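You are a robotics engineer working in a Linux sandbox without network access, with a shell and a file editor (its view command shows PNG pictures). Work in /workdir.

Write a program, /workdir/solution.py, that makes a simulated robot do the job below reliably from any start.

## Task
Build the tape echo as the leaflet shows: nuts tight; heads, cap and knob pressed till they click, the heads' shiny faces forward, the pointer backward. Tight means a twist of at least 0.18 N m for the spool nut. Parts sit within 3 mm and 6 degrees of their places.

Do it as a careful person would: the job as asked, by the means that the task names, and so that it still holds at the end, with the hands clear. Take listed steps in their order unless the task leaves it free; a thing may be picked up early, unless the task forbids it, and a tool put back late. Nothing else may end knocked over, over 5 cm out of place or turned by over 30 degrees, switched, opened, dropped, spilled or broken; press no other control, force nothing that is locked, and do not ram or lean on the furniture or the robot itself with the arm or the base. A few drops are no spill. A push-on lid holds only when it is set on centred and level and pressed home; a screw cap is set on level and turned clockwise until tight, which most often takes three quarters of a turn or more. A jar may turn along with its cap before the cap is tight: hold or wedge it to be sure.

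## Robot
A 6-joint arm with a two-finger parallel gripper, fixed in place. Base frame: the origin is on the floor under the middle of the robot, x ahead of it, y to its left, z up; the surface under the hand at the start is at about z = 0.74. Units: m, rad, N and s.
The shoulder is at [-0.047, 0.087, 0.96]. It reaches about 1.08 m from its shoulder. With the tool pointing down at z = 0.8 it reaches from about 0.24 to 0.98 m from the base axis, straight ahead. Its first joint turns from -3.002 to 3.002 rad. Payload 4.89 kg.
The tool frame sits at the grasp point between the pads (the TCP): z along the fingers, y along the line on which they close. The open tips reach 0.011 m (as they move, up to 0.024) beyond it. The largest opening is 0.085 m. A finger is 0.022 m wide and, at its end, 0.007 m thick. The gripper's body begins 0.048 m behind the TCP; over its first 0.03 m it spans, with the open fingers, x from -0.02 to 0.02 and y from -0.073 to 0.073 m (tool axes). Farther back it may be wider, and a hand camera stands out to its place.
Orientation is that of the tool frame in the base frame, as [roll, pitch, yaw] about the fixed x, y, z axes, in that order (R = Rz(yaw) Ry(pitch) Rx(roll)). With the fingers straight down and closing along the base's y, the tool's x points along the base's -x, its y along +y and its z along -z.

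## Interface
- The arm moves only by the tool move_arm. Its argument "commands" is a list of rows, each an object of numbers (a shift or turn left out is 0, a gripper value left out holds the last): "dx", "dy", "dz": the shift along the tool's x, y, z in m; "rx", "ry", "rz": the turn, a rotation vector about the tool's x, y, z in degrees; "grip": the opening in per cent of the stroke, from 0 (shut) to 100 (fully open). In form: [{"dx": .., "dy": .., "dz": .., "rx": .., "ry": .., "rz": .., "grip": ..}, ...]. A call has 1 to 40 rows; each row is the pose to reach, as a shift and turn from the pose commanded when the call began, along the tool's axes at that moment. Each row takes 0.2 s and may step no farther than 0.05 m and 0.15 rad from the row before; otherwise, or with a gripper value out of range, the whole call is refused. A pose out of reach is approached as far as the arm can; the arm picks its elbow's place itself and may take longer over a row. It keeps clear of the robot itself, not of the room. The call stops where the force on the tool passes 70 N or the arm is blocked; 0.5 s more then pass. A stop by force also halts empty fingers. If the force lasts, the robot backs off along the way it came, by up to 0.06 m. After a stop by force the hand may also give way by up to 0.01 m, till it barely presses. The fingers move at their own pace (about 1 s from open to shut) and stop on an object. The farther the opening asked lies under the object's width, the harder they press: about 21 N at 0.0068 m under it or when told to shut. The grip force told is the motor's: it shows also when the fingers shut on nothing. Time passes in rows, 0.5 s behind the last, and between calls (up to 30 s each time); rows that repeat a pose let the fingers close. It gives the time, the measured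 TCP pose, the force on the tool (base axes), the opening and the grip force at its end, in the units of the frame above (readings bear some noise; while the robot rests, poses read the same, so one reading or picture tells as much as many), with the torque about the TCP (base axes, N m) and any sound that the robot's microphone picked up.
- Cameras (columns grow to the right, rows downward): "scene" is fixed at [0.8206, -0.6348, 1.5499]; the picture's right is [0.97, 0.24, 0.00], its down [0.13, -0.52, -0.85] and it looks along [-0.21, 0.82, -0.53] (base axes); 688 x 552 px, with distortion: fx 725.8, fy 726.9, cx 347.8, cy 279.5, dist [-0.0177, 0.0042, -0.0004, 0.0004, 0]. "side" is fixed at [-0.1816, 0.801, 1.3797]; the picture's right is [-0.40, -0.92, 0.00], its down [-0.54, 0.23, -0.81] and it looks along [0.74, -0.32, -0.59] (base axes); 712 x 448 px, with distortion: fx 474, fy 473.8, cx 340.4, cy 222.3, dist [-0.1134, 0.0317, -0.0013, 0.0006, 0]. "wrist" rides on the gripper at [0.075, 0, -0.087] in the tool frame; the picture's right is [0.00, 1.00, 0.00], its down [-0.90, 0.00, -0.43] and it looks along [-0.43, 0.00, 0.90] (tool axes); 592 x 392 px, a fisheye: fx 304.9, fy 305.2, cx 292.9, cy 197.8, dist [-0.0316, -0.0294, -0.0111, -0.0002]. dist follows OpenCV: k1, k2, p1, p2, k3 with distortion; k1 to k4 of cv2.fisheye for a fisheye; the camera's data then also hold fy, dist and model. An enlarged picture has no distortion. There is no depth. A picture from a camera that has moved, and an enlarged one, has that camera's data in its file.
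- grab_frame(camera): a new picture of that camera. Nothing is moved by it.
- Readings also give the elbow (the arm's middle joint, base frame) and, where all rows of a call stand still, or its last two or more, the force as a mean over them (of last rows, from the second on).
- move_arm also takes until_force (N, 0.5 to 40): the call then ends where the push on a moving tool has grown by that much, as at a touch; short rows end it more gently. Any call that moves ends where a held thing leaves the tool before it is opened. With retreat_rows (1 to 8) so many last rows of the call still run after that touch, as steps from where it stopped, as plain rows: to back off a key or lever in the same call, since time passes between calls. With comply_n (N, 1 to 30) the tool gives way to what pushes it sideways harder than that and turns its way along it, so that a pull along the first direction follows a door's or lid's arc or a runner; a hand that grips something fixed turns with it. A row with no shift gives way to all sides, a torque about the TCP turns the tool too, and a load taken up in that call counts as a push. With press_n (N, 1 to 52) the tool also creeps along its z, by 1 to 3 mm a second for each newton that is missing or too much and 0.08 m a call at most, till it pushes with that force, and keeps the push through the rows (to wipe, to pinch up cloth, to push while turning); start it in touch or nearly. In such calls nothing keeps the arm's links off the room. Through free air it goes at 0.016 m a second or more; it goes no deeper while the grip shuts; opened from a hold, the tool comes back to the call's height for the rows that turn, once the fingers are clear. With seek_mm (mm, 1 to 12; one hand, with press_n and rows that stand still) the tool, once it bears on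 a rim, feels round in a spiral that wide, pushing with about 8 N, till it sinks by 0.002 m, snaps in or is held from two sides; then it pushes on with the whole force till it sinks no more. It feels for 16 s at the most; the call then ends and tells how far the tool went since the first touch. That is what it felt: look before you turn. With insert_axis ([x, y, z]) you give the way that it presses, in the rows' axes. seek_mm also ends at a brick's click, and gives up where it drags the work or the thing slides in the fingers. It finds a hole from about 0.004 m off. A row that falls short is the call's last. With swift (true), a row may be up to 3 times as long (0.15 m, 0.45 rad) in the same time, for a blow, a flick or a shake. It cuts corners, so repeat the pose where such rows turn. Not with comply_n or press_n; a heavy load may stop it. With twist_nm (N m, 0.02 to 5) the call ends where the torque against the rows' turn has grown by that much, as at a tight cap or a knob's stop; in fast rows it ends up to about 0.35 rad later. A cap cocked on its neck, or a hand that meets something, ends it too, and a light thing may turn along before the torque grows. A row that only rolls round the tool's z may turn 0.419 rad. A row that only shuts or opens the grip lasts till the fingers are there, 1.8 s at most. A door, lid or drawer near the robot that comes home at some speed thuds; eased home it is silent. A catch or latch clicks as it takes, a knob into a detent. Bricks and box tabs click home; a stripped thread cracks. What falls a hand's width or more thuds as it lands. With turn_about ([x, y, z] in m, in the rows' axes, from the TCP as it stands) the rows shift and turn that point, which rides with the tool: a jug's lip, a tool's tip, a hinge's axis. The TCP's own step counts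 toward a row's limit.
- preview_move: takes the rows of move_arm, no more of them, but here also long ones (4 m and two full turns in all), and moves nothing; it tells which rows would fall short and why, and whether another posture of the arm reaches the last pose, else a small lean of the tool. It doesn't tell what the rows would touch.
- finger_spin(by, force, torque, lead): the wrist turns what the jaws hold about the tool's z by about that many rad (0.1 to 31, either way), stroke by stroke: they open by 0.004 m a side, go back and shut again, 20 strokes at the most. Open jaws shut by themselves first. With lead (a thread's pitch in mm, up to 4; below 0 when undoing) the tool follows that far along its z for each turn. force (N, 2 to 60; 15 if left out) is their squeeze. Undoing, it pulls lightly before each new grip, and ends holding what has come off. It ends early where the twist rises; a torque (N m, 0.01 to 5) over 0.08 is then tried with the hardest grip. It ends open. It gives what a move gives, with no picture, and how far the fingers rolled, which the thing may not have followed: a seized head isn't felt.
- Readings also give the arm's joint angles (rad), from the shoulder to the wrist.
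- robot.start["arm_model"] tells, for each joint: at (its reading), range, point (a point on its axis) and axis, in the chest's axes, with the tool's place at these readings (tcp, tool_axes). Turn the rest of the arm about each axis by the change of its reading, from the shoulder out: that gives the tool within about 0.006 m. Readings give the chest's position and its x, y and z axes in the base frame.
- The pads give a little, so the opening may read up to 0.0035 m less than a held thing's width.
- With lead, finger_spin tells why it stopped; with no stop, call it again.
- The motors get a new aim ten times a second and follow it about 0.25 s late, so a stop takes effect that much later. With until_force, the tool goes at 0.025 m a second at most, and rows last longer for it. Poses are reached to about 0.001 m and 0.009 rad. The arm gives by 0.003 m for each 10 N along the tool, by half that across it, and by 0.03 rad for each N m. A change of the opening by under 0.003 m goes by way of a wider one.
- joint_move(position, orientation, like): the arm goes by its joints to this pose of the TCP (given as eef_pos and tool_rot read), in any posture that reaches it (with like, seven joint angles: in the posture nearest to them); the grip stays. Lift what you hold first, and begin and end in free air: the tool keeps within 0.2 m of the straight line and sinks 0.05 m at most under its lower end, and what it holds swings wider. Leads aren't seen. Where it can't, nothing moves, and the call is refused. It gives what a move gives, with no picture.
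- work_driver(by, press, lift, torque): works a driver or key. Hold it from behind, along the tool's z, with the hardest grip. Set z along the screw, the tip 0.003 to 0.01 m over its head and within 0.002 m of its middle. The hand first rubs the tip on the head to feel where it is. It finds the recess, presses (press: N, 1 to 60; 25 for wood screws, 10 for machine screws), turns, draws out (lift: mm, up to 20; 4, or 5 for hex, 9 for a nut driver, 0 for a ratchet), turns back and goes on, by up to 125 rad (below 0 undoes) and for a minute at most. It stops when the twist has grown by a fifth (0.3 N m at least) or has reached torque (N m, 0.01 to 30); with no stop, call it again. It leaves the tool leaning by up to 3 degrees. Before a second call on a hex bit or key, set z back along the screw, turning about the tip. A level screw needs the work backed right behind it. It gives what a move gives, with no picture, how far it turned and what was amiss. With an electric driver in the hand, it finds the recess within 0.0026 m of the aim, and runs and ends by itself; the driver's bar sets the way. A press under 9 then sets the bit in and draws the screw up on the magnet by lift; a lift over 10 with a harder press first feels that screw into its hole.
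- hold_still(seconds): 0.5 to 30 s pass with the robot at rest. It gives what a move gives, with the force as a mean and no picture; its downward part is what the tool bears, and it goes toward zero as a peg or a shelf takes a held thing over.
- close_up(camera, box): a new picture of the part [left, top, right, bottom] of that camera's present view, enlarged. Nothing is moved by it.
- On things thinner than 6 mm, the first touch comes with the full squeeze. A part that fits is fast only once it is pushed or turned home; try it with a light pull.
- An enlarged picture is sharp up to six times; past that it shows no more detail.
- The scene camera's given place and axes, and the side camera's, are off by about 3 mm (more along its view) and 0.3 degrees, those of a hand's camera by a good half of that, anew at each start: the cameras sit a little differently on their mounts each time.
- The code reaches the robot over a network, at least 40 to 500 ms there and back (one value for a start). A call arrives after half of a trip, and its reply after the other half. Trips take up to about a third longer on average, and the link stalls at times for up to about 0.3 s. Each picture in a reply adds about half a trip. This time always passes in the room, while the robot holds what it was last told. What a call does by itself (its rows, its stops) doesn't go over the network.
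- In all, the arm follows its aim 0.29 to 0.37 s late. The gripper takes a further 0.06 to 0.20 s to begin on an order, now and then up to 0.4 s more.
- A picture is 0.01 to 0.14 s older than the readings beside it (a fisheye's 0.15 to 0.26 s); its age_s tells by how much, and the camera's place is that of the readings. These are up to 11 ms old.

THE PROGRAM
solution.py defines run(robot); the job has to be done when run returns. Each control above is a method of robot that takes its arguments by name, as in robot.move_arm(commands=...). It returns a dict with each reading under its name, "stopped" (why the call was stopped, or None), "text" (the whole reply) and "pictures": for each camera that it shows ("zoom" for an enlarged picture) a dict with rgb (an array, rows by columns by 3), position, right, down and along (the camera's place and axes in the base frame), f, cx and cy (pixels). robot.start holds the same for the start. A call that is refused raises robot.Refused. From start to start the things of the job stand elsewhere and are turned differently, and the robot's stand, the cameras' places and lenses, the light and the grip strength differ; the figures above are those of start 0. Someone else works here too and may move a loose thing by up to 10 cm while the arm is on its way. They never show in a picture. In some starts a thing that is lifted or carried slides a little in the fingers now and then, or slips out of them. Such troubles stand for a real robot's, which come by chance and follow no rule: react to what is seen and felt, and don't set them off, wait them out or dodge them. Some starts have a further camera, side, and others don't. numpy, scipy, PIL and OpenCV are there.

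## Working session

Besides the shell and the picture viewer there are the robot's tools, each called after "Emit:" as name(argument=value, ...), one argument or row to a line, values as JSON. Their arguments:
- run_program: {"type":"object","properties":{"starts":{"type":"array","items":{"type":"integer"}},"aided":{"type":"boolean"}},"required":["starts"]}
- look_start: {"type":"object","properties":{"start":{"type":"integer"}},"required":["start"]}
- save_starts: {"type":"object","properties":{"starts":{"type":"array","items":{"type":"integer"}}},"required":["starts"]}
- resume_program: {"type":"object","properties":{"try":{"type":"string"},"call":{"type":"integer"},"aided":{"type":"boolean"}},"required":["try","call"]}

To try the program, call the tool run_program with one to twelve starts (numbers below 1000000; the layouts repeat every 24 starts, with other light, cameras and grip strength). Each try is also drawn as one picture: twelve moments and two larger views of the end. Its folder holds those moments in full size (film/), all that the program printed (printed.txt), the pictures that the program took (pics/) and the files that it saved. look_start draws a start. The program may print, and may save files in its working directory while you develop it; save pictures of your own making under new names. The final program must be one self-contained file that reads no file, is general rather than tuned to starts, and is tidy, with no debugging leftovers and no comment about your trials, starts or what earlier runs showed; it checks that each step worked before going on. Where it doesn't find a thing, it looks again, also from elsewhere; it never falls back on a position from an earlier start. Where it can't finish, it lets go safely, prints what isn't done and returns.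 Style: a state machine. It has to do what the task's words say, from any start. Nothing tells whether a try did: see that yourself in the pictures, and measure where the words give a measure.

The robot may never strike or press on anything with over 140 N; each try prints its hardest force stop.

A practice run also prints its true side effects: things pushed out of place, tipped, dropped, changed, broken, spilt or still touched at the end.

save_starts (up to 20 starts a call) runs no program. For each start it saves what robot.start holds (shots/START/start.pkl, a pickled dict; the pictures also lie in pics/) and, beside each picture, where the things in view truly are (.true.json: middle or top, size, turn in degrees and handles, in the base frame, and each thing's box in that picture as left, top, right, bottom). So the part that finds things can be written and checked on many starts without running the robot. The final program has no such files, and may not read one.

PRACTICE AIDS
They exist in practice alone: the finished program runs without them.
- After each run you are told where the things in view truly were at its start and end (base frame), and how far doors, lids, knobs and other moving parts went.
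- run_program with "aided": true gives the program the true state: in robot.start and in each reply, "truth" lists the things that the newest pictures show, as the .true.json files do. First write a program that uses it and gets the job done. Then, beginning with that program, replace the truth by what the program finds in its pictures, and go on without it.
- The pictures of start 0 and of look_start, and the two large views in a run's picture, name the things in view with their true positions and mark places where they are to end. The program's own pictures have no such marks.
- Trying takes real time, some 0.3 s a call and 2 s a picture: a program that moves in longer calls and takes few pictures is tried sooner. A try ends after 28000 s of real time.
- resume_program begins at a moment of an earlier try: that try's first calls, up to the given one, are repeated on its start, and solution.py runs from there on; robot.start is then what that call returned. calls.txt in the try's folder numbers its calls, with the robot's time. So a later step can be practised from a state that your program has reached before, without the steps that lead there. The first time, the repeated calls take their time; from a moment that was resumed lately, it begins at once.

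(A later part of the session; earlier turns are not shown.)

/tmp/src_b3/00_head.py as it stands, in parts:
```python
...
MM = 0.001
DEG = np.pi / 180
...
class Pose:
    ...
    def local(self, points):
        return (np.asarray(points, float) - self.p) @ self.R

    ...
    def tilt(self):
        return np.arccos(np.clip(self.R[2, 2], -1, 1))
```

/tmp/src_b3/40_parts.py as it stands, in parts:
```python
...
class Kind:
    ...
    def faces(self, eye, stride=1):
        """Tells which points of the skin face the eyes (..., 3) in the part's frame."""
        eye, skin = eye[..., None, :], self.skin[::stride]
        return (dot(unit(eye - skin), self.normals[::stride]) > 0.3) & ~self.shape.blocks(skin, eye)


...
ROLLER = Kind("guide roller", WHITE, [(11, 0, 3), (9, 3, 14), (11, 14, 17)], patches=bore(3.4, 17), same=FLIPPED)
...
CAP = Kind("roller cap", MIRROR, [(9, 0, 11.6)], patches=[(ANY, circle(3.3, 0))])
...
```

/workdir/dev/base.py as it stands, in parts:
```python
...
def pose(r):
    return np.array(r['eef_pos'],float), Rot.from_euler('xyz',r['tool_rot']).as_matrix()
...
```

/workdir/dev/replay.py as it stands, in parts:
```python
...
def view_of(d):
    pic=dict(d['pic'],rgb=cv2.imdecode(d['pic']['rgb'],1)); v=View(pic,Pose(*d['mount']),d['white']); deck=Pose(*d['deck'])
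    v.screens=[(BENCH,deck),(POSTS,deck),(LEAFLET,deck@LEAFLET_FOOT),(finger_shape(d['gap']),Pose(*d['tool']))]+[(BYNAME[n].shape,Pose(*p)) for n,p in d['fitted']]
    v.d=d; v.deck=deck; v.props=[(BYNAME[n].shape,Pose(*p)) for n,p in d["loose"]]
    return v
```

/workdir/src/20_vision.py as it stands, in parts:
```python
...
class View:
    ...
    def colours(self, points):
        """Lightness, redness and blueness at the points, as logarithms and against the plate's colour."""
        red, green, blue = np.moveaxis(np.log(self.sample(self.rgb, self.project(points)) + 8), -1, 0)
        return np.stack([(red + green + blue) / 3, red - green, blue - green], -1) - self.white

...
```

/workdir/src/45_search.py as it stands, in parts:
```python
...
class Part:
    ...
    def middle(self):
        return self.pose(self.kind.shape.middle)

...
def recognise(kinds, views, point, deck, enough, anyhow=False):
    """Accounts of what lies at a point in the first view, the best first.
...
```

```bash
cd /workdir; grep -n "" runs/024_start51/log.txt | grep -v "^[0-9]*:    [0-9p]" | cut -c1-200 | awk '/LETTING FALL roller cap/{f=1} f' | head -90
```

```text
885:   LETTING FALL roller cap [101.5, -126.1, 73.6]
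889:RECOVER roller cap [real 3173 s, robot 1667 s]
892:CHOOSE roller cap [real 3177 s, robot 1670 s]
893:INSPECT roller cap [real 3177 s, robot 1670 s]
896:   recognise FLAT roller cap sc 0.82 w 0.469 at [383.1, -109.8, -56.2] tilt 0.0 yaw 45.5 | err [1.0, -0.3, -1.7] true tilt 0 yaw 168
897:   recognise FLAT roller cap sc 0.69 w 0.388 at [383.1, -109.7, -56.2] tilt 180.0 yaw 45.5 | err [1.0, -0.3, -1.8] true tilt 0 yaw 168
899:   found FLAT speed knob sc 0.33 w 0.191 at [378.1, -89.1, -48.0] tilt 90.0 yaw -89.7 | err [55.0, -71.1, -7.6] true tilt 0 yaw -126
900:PICK roller cap [real 3192 s, robot 1676 s]
901:   grasp direct True askew False tool tilt 0 tip [-0.0, 0.0, 3.3] width 18.0 open 30.0 goal [383.1, -109.8, -34.8]
904:   fresh FLAT roller cap sc 0.64 w 0.365 at [383.1, -109.9, -56.2] tilt 0.0 yaw 45.4 | err [0.9, -0.4, -1.8] true tilt 0 yaw 168
909:   LETTING FALL roller cap [138.6, -66.2, 81.6]
913:RECOVER roller cap [real 3226 s, robot 1704 s]
916:CHOOSE roller cap [real 3230 s, robot 1707 s]
917:SEARCH roller cap [real 3230 s, robot 1707 s]
922:   found FLAT roller cap sc 0.61 w 0.314 at [30.0, -131.2, -53.0] tilt 90.0 yaw 69.3 | err [-101.8, 35.3, -60.6] true tilt 0 yaw -140
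923:   stray FLAT roller cap sc 0.65 w 0.351 at [127.0, -84.1, 5.8] tilt 0.0 yaw 44.9 | err [0.0, -0.0, -1.8] true tilt 0 yaw -140
924:   stray LODG roller cap sc 0.57 w 0.264 at [-6.3, 0.2, 10.5] tilt 107.9 yaw -0.5 | err [-34.5, 153.9, 3.0] true tilt 0 yaw -140
925:INSPECT roller cap [real 3311 s, robot 1714 s]
928:   recognise FLAT roller cap sc 0.48 w 0.275 at [31.6, -128.3, -56.2] tilt 0.0 yaw 45.8 | err [-98.6, 36.2, -63.7] true tilt 0 yaw -140
929:   recognise FLAT roller cap sc 0.43 w 0.239 at [29.8, -132.9, -53.0] tilt 90.0 yaw 68.0 | err [-103.1, 34.2, -60.6] true tilt 0 yaw -140
932:   recognise LODG roller cap sc 0.60 w 0.274 at [29.8, -132.8, -51.2] tilt 82.6 yaw -13.0 | err [-103.1, 34.3, -58.8] true tilt 0 yaw -140
933:   recognise LODG roller cap sc 0.54 w 0.253 at [29.6, -135.5, -50.3] tilt 102.2 yaw 169.8 | err [-105.1, 32.5, -57.8] true tilt 0 yaw -140
935:PICK roller cap [real 3347 s, robot 1746 s]
936:   grasp direct False askew False tool tilt 18 tip [0.0, -4.2, 14.9] width 18.0 open 30.0 goal [26.2, -149.2, -31.5]
939:   fresh FLAT roller cap sc 0.46 w 0.246 at [29.8, -134.5, -51.2] tilt 82.6 yaw -11.3 | err [-104.2, 33.1, -58.8] true tilt 0 yaw -140
945:SET_DOWN roller cap [real 3362 s, robot 1768 s]
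948:   in_hand FLAT roller cap sc 0.56 w 0.299 at [35.5, -160.7, -26.7] tilt 18.5 yaw -105.3 | err [-118.7, 10.5, -34.3] true tilt 0 yaw -140
949:     change [-0.2, -0.0, -5.8] [0.0, -13.7, 0.0]
953:INSPECT roller cap [real 3385 s, robot 1784 s]
956:   recognise FLAT roller cap sc 0.43 w 0.246 at [30.9, -161.1, -56.2] tilt 0.0 yaw 45.7 | err [-122.3, 13.5, -63.7] true tilt 0 yaw -140
957:   recognise FLAT roller cap sc 0.34 w 0.181 at [31.9, -157.8, -53.0] tilt 90.0 yaw 29.4 | err [-119.2, 15.1, -60.6] true tilt 0 yaw -140
960:   recognise FLAT roller cap sc 0.45 w 0.258 at [31.3, -163.4, -56.2] tilt 0.0 yaw 45.6 | err [-123.7, 11.6, -63.7] true tilt 0 yaw -140
961:   recognise LODG roller cap sc 0.43 w 0.192 at [30.1, -161.3, -49.1] tilt 59.4 yaw 147.1 | err [-123.0, 14.0, -56.7] true tilt 0 yaw -140
964:   recognise FLAT roller cap sc 0.45 w 0.261 at [32.0, -161.1, -56.2] tilt 0.0 yaw 45.0 | err [-121.5, 12.7, -63.8] true tilt 0 yaw -140
965:   recognise FLAT roller cap sc 0.29 w 0.153 at [35.0, -164.6, -53.0] tilt 90.0 yaw 178.6 | err [-121.8, 8.2, -60.6] true tilt 0 yaw -140
967:PICK roller cap [real 3427 s, robot 1808 s]
968:   grasp direct True askew False tool tilt 0 tip [0.0, 0.0, 3.3] width 18.0 open 30.0 goal [30.5, -161.2, -34.8]
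971:   fresh FLAT roller cap sc 0.45 w 0.256 at [30.0, -160.6, -56.2] tilt 0.0 yaw 44.8 | err [-122.6, 14.5, -63.7] true tilt 0 yaw -140
975:CARRY roller cap [real 3448 s, robot 1829 s]
978:   in_hand FLAT roller cap sc 0.61 w 0.326 at [63.6, -42.8, 54.0] tilt 13.7 yaw 69.1 | err [-15.6, 74.0, 46.5] true tilt 0 yaw -140
979:     change [4.0, -0.0, -3.5] [0.0, -13.8, 0.0]
980:CARRY roller cap [real 3456 s, robot 1832 s]
981:SET_DOWN roller cap [real 3456 s, robot 1832 s]
982:RECOVER roller cap [real 3456 s, robot 1832 s]
985:CARRY roller cap [real 3461 s, robot 1839 s]
986:SET_DOWN roller cap [real 3461 s, robot 1839 s]
987:RECOVER roller cap [real 3462 s, robot 1839 s]
989:CARRY roller cap [real 3463 s, robot 1840 s]
990:SET_DOWN roller cap [real 3463 s, robot 1840 s]
991:RECOVER roller cap [real 3464 s, robot 1840 s]
993:CARRY roller cap [real 3465 s, robot 1842 s]
994:SET_DOWN roller cap [real 3465 s, robot 1842 s]
995:RECOVER roller cap [real 3466 s, robot 1842 s]
997:CARRY roller cap [real 3467 s, robot 1844 s]
998:SET_DOWN roller cap [real 3467 s, robot 1844 s]
999:RECOVER roller cap [real 3467 s, robot 1844 s]
1001:CARRY roller cap [real 3469 s, robot 1845 s]
1002:SET_DOWN roller cap [real 3469 s, robot 1845 s]
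1003:RECOVER roller cap [real 3469 s, robot 1845 s]
1005:CARRY roller cap [real 3471 s, robot 1847 s]
1006:SET_DOWN roller cap [real 3471 s, robot 1847 s]
1007:RECOVER roller cap [real 3471 s, robot 1847 s]
1009:CARRY roller cap [real 3472 s, robot 1848 s]
1010:SET_DOWN roller cap [real 3472 s, robot 1848 s]
1011:RECOVER roller cap [real 3473 s, robot 1848 s]
1013:CARRY roller cap [real 3474 s, robot 1850 s]
1014:SET_DOWN roller cap [real 3474 s, robot 1850 s]
1015:RECOVER roller cap [real 3474 s, robot 1850 s]
1017:CARRY roller cap [real 3476 s, robot 1851 s]
1018:SET_DOWN roller cap [real 3476 s, robot 1851 s]
1019:RECOVER roller cap [real 3476 s, robot 1851 s]
1021:CARRY roller cap [real 3478 s, robot 1853 s]
1022:SET_DOWN roller cap [real 3478 s, robot 1853 s]
1023:RECOVER roller cap [real 3478 s, robot 1853 s]
1025:CARRY roller cap [real 3480 s, robot 1855 s]
1026:SET_DOWN roller cap [real 3480 s, robot 1855 s]
1027:RECOVER roller cap [real 3480 s, robot 1855 s]
1029:CARRY roller cap [real 3482 s, robot 1856 s]
1030:SET_DOWN roller cap [real 3482 s, robot 1856 s]
1031:RECOVER roller cap [real 3482 s, robot 1856 s]
1033:CARRY roller cap [real 3484 s, robot 1858 s]
1034:SET_DOWN roller cap [real 3484 s, robot 1858 s]
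1035:RECOVER roller cap [real 3484 s, robot 1858 s]
1037:CARRY roller cap [real 3485 s, robot 1859 s]
1038:SET_DOWN roller cap [real 3486 s, robot 1859 s]
1039:RECOVER roller cap [real 3486 s, robot 1859 s]
1041:CARRY roller cap [real 3487 s, robot 1861 s]
1042:SET_DOWN roller cap [real 3488 s, robot 1861 s]
1043:RECOVER roller cap [real 3488 s, robot 1861 s]
1045:CARRY roller cap [real 3489 s, robot 1863 s]
```

```bash
cd /workdir; cat dev/replay.py dev/pics.py; grep -n "" runs/024_start51/log.txt | awk '/LETTING FALL guide/{f=1} f' | head -24 | cut -c1-200; sed -n 970,990p runs/024_start51/log.txt | cut -c1-220
```

```text
# views from the log.pkl of hooks.py runs
exec(open('/workdir/dev/det.py').read())
from pics import load as load_log
def view_of(d):
    pic=dict(d['pic'],rgb=cv2.imdecode(d['pic']['rgb'],1)); v=View(pic,Pose(*d['mount']),d['white']); deck=Pose(*d['deck'])
    v.screens=[(BENCH,deck),(POSTS,deck),(LEAFLET,deck@LEAFLET_FOOT),(finger_shape(d['gap']),Pose(*d['tool']))]+[(BYNAME[n].shape,Pose(*p)) for n,p in d['fitted']]
    v.d=d; v.deck=deck; v.props=[(BYNAME[n].shape,Pose(*p)) for n,p in d["loose"]]
    return v
"""usage: pics.py RUN n n n ... -> /tmp/p.png"""
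import pickle,cv2,numpy as np,sys
def load(run):
    f=open(f'/workdir/runs/{run}/log.pkl','rb'); L=[]
    try:
        while 1: L.append(pickle.load(f))
    except Exception: pass
    return L
if __name__=='__main__':
    L=load(sys.argv[1]); ims=[]
    for n in map(int,sys.argv[2:]):
        d=[d for d in L if d['what']=='pic' and d['n']==n][0]
        im=cv2.imdecode(d['pic']['rgb'],1)[...,::-1]; h,w=im.shape[:2]; s=480/max(h,w)
        im=cv2.resize(im,(int(w*s),int(h*s))); t=np.zeros((480,480,3),np.uint8); t[:im.shape[0],:im.shape[1]]=im
        cv2.putText(t,str(n)+' '+d['state'],(5,18),0,0.55,(0,255,255),1); ims.append(t)
    while len(ims)%3: ims.append(0*ims[0])
    cv2.imwrite('/tmp/p.png',np.vstack([np.hstack(ims[i:i+3]) for i in range(0,len(ims),3)]))
482:   LETTING FALL guide roller [67.5, -73.8, 74.1]
483:    813.0 move_ comma=1 -> [67.6, -73.8, 74.1] F [-0.07, 0.0, 0.1] Tz -0.01 gap 41.0 g 0.0 q6 -0.67 
484:    814.6 move_ comma=3 -> [67.6, -73.8, 74.1] F [-0.01, -0.1, -0.01] Tz -0.02 gap 41.0 g 0.1 q6 -0.67 
485:    816.5 move_ comma=1 -> [67.6, -73.8, 74.1] F [0.12, 0.05, 0.13] Tz 0.01 gap 0.0 g 15.7 q6 -0.67 
486:RECOVER guide roller [real 1433 s, robot 816 s]
487:    818.0 move_ comma=2 -> [67.6, -73.8, 74.1] F [-0.06, 0.04, 0.13] Tz -0.01 gap 0.0 g 15.6 q6 -0.67 
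488:    819.6 move_ comma=1 -> [67.6, -73.8, 74.1] F [0.2, 0.07, 0.05] Tz -0.02 gap 26.2 g 0.0 q6 -0.67 
489:CHOOSE guide roller [real 1435 s, robot 820 s]
490:SEARCH guide roller [real 1435 s, robot 820 s]
491:    824.3 move_ comma=13 -> [86.1, -91.7, 200.3] F [-0.26, -0.22, -0.08] Tz 0.03 gap 84.9 g 0.0 q6 -1.75 
492:    picture 96
493:    827.7 move_ comma=9 -> [-27.2, -122.5, 170.8] F [-0.42, -0.33, 0.2] Tz 0.03 gap 84.9 g 0.1 q6 -2.01 
494:    picture 97
495:   found FLAT roller cap sc 0.55 w 0.296 at [110.2, -153.0, -53.0] tilt 90.0 yaw 144.6 | err [-222.5, 162.1, 1.4] true tilt 0 yaw 168
496:    834.3 move_ comma=9 -> [60.3, -1.1, 250.2] F [-0.18, 0.13, 0.34] Tz -0.01 gap 84.9 g 0.0 q6 -1.67 
497:    picture 98
498:    837.6 move_ comma=9 -> [-53.4, -31.0, 220.9] F [0.03, -0.07, -0.05] Tz 0.0 gap 84.9 g 0.1 q6 -1.95 
499:    picture 99
500:   stray FLAT guide roller sc 0.30 w 0.193 at [-44.5, -24.4, 11.0] tilt 90.0 yaw 86.6 | err [67.0, -9.5, -1.5] true tilt 0 yaw -165
501:   stray LODG guide roller sc 0.34 w 0.192 at [-5.1, -69.4, 43.3] tilt 100.8 yaw -179.8 | err [63.1, -69.2, 30.7] true tilt 0 yaw -165
502:INSPECT guide roller [real 1491 s, robot 838 s]
503:    853.5 move_ comma=17 -> [-44.2, -12.7, 121.1] F [0.05, 0.24, -0.25] Tz -0.02 gap 84.9 g 0.1 q6 -0.23 
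504:    picture 100
505:   recognise FLAT guide roller sc 0.10 w 0.065 at [-33.6, -12.3, 11.0] tilt 90.0 yaw -158.4 | err [83.3, -8.7, -1.5] true tilt 0 yaw -165
    picture 214
   fresh FLAT roller cap sc 0.45 w 0.256 at [30.0, -160.6, -56.2] tilt 0.0 yaw 44.8 | err [-122.6, 14.5, -63.7] true tilt 0 yaw -140
    1825.4 move_ comma=12 until=7 -> [29.8, -160.5, -35.1] F [-0.3, -1.1, 0.0] Tz 0.02 gap 30.0 g 0.1 q6 2.68 
    1827.1 move_ comma=1 -> [29.8, -160.5, -35.0] F [0.04, -0.05, 0.27] Tz 0.03 gap 21.7 g 25.3 q6 2.68 
    1829.3 move_ comma=6 -> [29.6, -160.7, 15.1] F [0.3, -1.0, 0.4] Tz -0.01 gap 21.7 g 25.5 q6 2.68 
CARRY roller cap [real 3448 s, robot 1829 s]
    1832.5 move_ comma=10 -> [65.6, -46.2, 71.6] F [0.32, 0.17, 0.0] Tz -0.05 gap 21.7 g 25.8 q6 2.25 
    picture 215
   in_hand FLAT roller cap sc 0.61 w 0.326 at [63.6, -42.8, 54.0] tilt 13.7 yaw 69.1 | err [-15.6, 74.0, 46.5] true tilt 0 yaw -140
     change [4.0, -0.0, -3.5] [0.0, -13.8, 0.0]
CARRY roller cap [real 3456 s, robot 1832 s]
SET_DOWN roller cap [real 3456 s, robot 1832 s]
RECOVER roller cap [real 3456 s, robot 1832 s]
    1836.4 move_ comma=2 -> [65.7, -46.3, 71.7] F [-0.07, 0.45, -0.15] Tz 0.02 gap 21.7 g 26.2 q6 2.25 
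    1838.7 move_ comma=4 until=15 -> [66.4, -46.5, 101.5] F [-0.5, -0.8, -0.7] Tz 0.01 gap 21.7 g 26.2 q6 2.25 
CARRY roller cap [real 3461 s, robot 1839 s]
SET_DOWN roller cap [real 3461 s, robot 1839 s]
RECOVER roller cap [real 3462 s, robot 1839 s]
    1840.2 move_ comma=2 -> [66.4, -46.4, 101.9] F [-0.04, 0.12, -0.1] Tz 0.0 gap 21.7 g 26.3 q6 2.25 
CARRY roller cap [real 3463 s, robot 1840 s]
SET_DOWN roller cap [real 3463 s, robot 1840 s]
```

```bash
cd /workdir; python3 dev/pics.py 024_start51 96 97 205 206 208 215; grep -n "picture" runs/024_start51/log.txt | tail -16 | tr '\n' ' '
```

```text
895:    picture 200 898:    picture 201 903:    picture 202 919:    picture 203 921:    picture 204 927:    picture 205 931:    picture 206 934:    picture 207 938:    picture 208 947:    picture 209 955:    picture 210 959:    picture 211 963:    picture 212 966:    picture 213 970:    picture 214 977:    picture 215 
```

View /tmp/p.png

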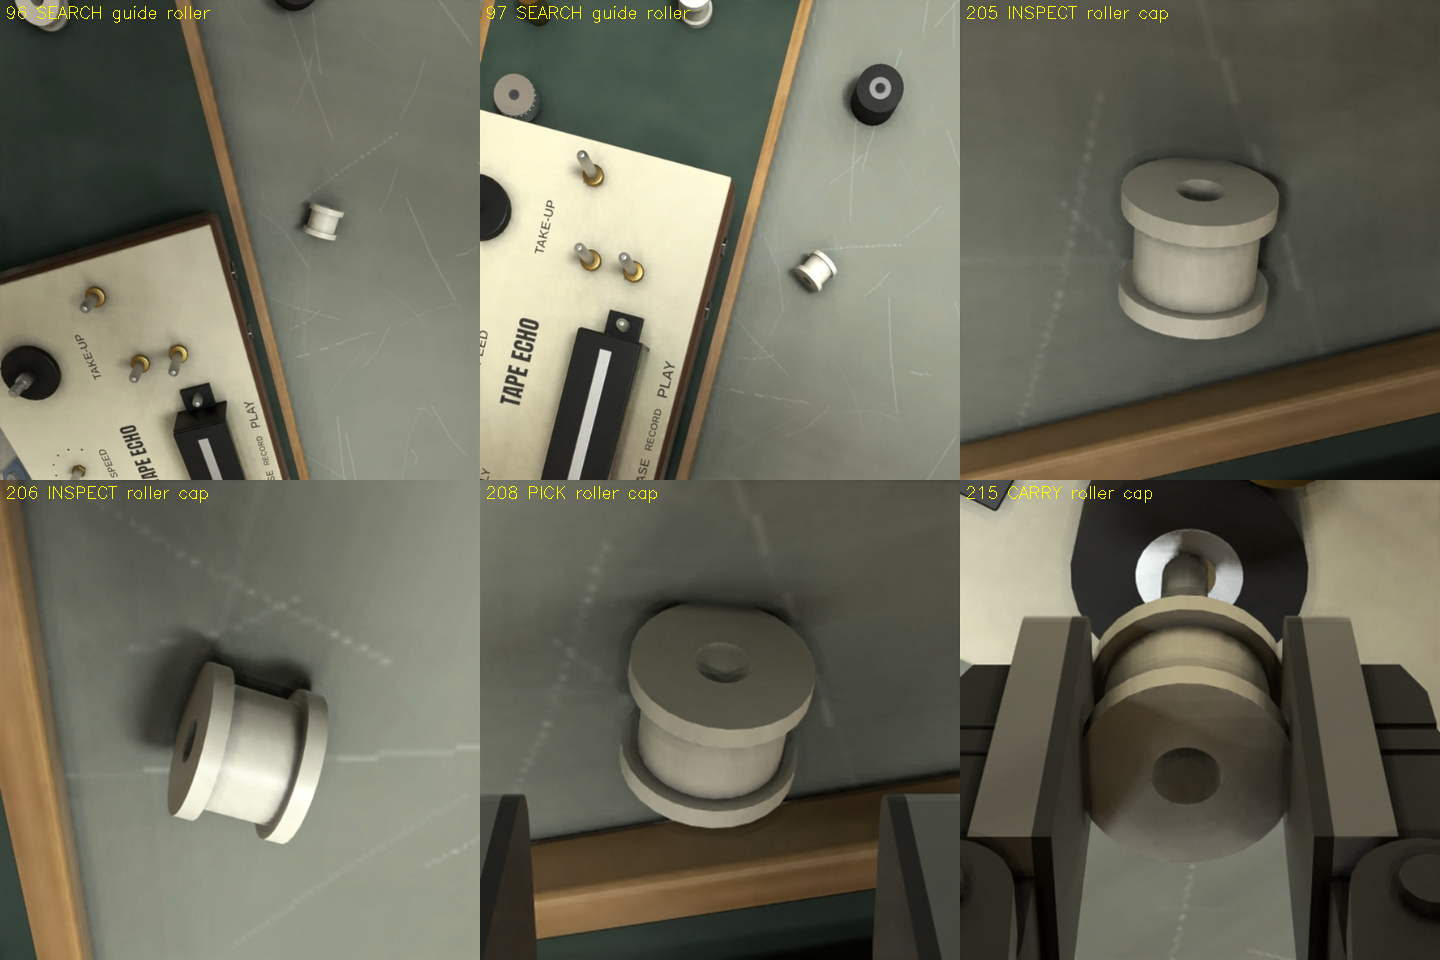

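```bash
cd /workdir; cat > /tmp/t2.py <<'E'
exec(open('/workdir/dev/replay.py').read())
L={d['n']:d for d in load_log('024_start51') if d['what']=='pic'}
for ns,at in (((96,),(110,-153,-51)),((97,),(90,-150,-51)),((203,204),(30,-131,-51)),((205,),(30,-133,-51)),((206,205),(30,-133,-51)),((210,),(31,-161,-53)),((211,210),(31,-161,-53))):
    views=[view_of(L[n]) for n in ns]; deck=views[0].deck; p=deck(np.array(at)*MM)
    for kind,lo in ((CAP,None),(ROLLER,-.55),(ROLLER,-.8),(ROLLER,-1.0)):
        if lo: kind.palette[0,0,0]=lo
        f=recognise([kind],views,p,deck,0.8,True)
        print(ns,kind.name,lo,[(q.lie.name,round(q.score,2),round(q.weight,3),(deck.local(q.middle())/MM).round(1).tolist(),round(q.pose.tilt()/DEG)) for q in f[:1]])
    if f:
        q=f[0]; v=views[0]; seen=kind.faces(q.pose.local(v.camera.p)); print('   colours',np.percentile(v.colours(q.pose(kind.skin))[seen],[10,50,90],axis=0).round(2).tolist(),'white',v.white)
E
python3 /tmp/t2.py
```

```text
(96,) roller cap None [('FLAT', np.float64(0.69), np.float64(0.37), [110.7, -153.6, -53.0], 90)]
(96,) guide roller -0.55 [('FLAT', np.float64(0.69), np.float64(0.446), [109.0, -152.1, -51.0], 90)]
(96,) guide roller -0.8 [('FLAT', np.float64(0.74), np.float64(0.475), [109.0, -152.1, -51.0], 90)]
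(96,) guide roller -1.0 [('FLAT', np.float64(0.74), np.float64(0.477), [109.0, -152.1, -51.0], 90)]
   colours [[-0.71, -0.03, -0.0], [-0.06, -0.01, 0.06], [0.09, 0.02, 0.07]] white [ 5.3023  0.0287 -0.1524]
(97,) roller cap None [('FLAT', np.float64(0.48), np.float64(0.254), [104.1, -153.6, -53.0], 90)]
(97,) guide roller -0.55 [('FLAT', np.float64(0.41), np.float64(0.274), [106.1, -153.4, -51.0], 90)]
(97,) guide roller -0.8 [('FLAT', np.float64(0.41), np.float64(0.274), [106.1, -153.4, -51.0], 90)]
(97,) guide roller -1.0 [('FLAT', np.float64(0.42), np.float64(0.276), [106.1, -154.7, -51.0], 90)]
   colours [[-0.95, -0.03, -0.03], [0.24, -0.03, 0.1], [0.27, 0.02, 0.15]] white [ 5.3023  0.0287 -0.1524]
(203, 204) roller cap None [('LODGED', np.float64(0.72), np.float64(0.324), [29.8, -132.1, -50.8], 79)]
(203, 204) guide roller -0.55 [('FLAT', np.float64(0.69), np.float64(0.444), [29.4, -133.1, -51.0], 90)]
(203, 204) guide roller -0.8 [('FLAT', np.float64(0.69), np.float64(0.444), [29.4, -133.1, -51.0], 90)]
(203, 204) guide roller -1.0 [('FLAT', np.float64(0.69), np.float64(0.444), [29.4, -133.1, -51.0], 90)]
   colours [[-0.24, -0.03, 0.05], [0.21, -0.03, 0.08], [0.27, -0.02, 0.15]] white [ 5.3023  0.0287 -0.1524]
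(205,) roller cap None [('FLAT', np.float64(0.48), np.float64(0.277), [31.6, -128.4, -56.2], 0)]
(205,) guide roller -0.55 [('FLAT', np.float64(0.69), np.float64(0.464), [29.6, -133.6, -51.0], 90)]
(205,) guide roller -0.8 [('FLAT', np.float64(0.84), np.float64(0.567), [29.6, -133.6, -51.0], 90)]
(205,) guide roller -1.0 [('FLAT', np.float64(0.85), np.float64(0.572), [29.6, -133.6, -51.0], 90)]
   colours [[-0.8, -0.02, -0.0], [-0.65, -0.01, 0.02], [-0.16, 0.0, 0.04]] white [ 5.3023  0.0287 -0.1524]
(206, 205) roller cap None [('LODGED', np.float64(0.6), np.float64(0.275), [29.7, -132.8, -51.3], 82)]
(206, 205) guide roller -0.55 [('FLAT', np.float64(0.71), np.float64(0.468), [29.6, -133.4, -51.2], 90)]
(206, 205) guide roller -0.8 [('FLAT', np.float64(0.84), np.float64(0.552), [29.6, -133.4, -51.2], 90)]
(206, 205) guide roller -1.0 [('FLAT', np.float64(0.85), np.float64(0.56), [29.6, -133.4, -51.2], 90)]
   colours [[-0.91, -0.03, -0.01], [0.06, -0.02, 0.06], [0.21, -0.01, 0.08]] white [ 5.3023  0.0287 -0.1524]
(210,) roller cap None [('FLAT', np.float64(0.51), np.float64(0.27), [27.6, -157.7, -53.0], 90)]
(210,) guide roller -0.55 [('FLAT', np.float64(0.84), np.float64(0.583), [32.3, -160.8, -53.5], 0)]
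(210,) guide roller -0.8 [('FLAT', np.float64(0.86), np.float64(0.6), [32.3, -160.8, -53.5], 0)]
(210,) guide roller -1.0 [('FLAT', np.float64(0.86), np.float64(0.6), [32.3, -160.8, -53.5], 0)]
   colours [[-0.65, -0.0, 0.01], [-0.07, 0.0, 0.04], [-0.02, 0.01, 0.05]] white [ 5.3023  0.0287 -0.1524]
(211, 210) roller cap None [('FLAT', np.float64(0.45), np.float64(0.26), [32.1, -161.5, -56.2], 0)]
(211, 210) guide roller -0.55 [('FLAT', np.float64(0.77), np.float64(0.542), [32.3, -161.0, -53.4], 0)]
(211, 210) guide roller -0.8 [('FLAT', np.float64(0.85), np.float64(0.602), [32.3, -161.0, -53.4], 0)]
(211, 210) guide roller -1.0 [('FLAT', np.float64(0.86), np.float64(0.605), [32.3, -161.0, -53.4], 0)]
   colours [[-0.85, -0.03, -0.03], [0.26, -0.03, 0.11], [0.26, 0.0, 0.13]] white [ 5.3023  0.0287 -0.1524]
```

```bash
cd /workdir; for s in 45 47 48 49 52 53; do echo "== $s"; grep -n "LETTING FALL\|GIVEUP\|left the tool" runs/024_start$s/log.txt | grep -B1 GIVEUP | cut -c1-150; done; cat dev/drops.py
```

```text
== 45
1343:   LETTING FALL speed knob [20.4, 43.2, 74.0]
1487:   GIVEUP speed knob at 0, 50 mm on the deck
== 47
321:   LETTING FALL head cover [-39.9, -32.3, 79.3]
453:   GIVEUP head cover at -18, -50 mm on the deck
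470:   LETTING FALL guide roller [-10.1, -81.6, 73.5]
973:   GIVEUP guide roller at 112, -12 mm on the deck
== 48
932:   LETTING FALL spool nut [27.2, -85.7, 83.1]
1144:   GIVEUP spool nut at -78, 46 mm on the deck
== 49
833:   LETTING FALL spool nut [33.8, 71.3, 72.9]
1030:   GIVEUP spool nut at -78, 46 mm on the deck
== 52
920:   LETTING FALL spool nut [23.9, 63.1, 76.5]
1292:   GIVEUP spool nut at 78, 46 mm on the deck
== 53
851:   LETTING FALL roller cap [58.7, -48.0, 81.5]
1394:   GIVEUP roller cap at 66, -47 mm on the deck
import sys,re; sys.path.insert(0,'/workdir/dev')
from pics import load
import numpy as np
for run in sys.argv[1:]:
    L={d['n']:d for d in load(run) if d['what']=='pic'}; lines=open(f'/workdir/runs/{run}/log.txt').read().split('\n')
    for i,l in enumerate(lines):
        m=re.match(r'\s+LETTING FALL (.*) \[',l); 
        if 'left the tool' in l:
            m=re.match(r'\w+ (.*) \[real',[x for x in lines[:i] if re.match('[A-Z]',x)][-1])
        if not m: continue
        name=m.group(1); n0=max([int(x.split()[1]) for x in lines[:i] if x.startswith('    picture')])
        before=[t['centre'] for k in range(1,n0+1) for t in L[k]['truth'] if t['name']==name]
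        for n in range(n0+1,n0+30):
            if n not in L: break
            T=[t for t in L[n]['truth'] if t['name']==name and min(np.linalg.norm(np.array(before)-t['centre'],axis=1))>.002]
            if T:
                p,R=L[n]['deck']; print(run,'line',i+1,'REAL' if 'left' in l else '',name,'pic',n,((np.array(T[0]['centre'])-p)@R*1000).round().tolist(),'tilt',T[0]['tilt']); break
```

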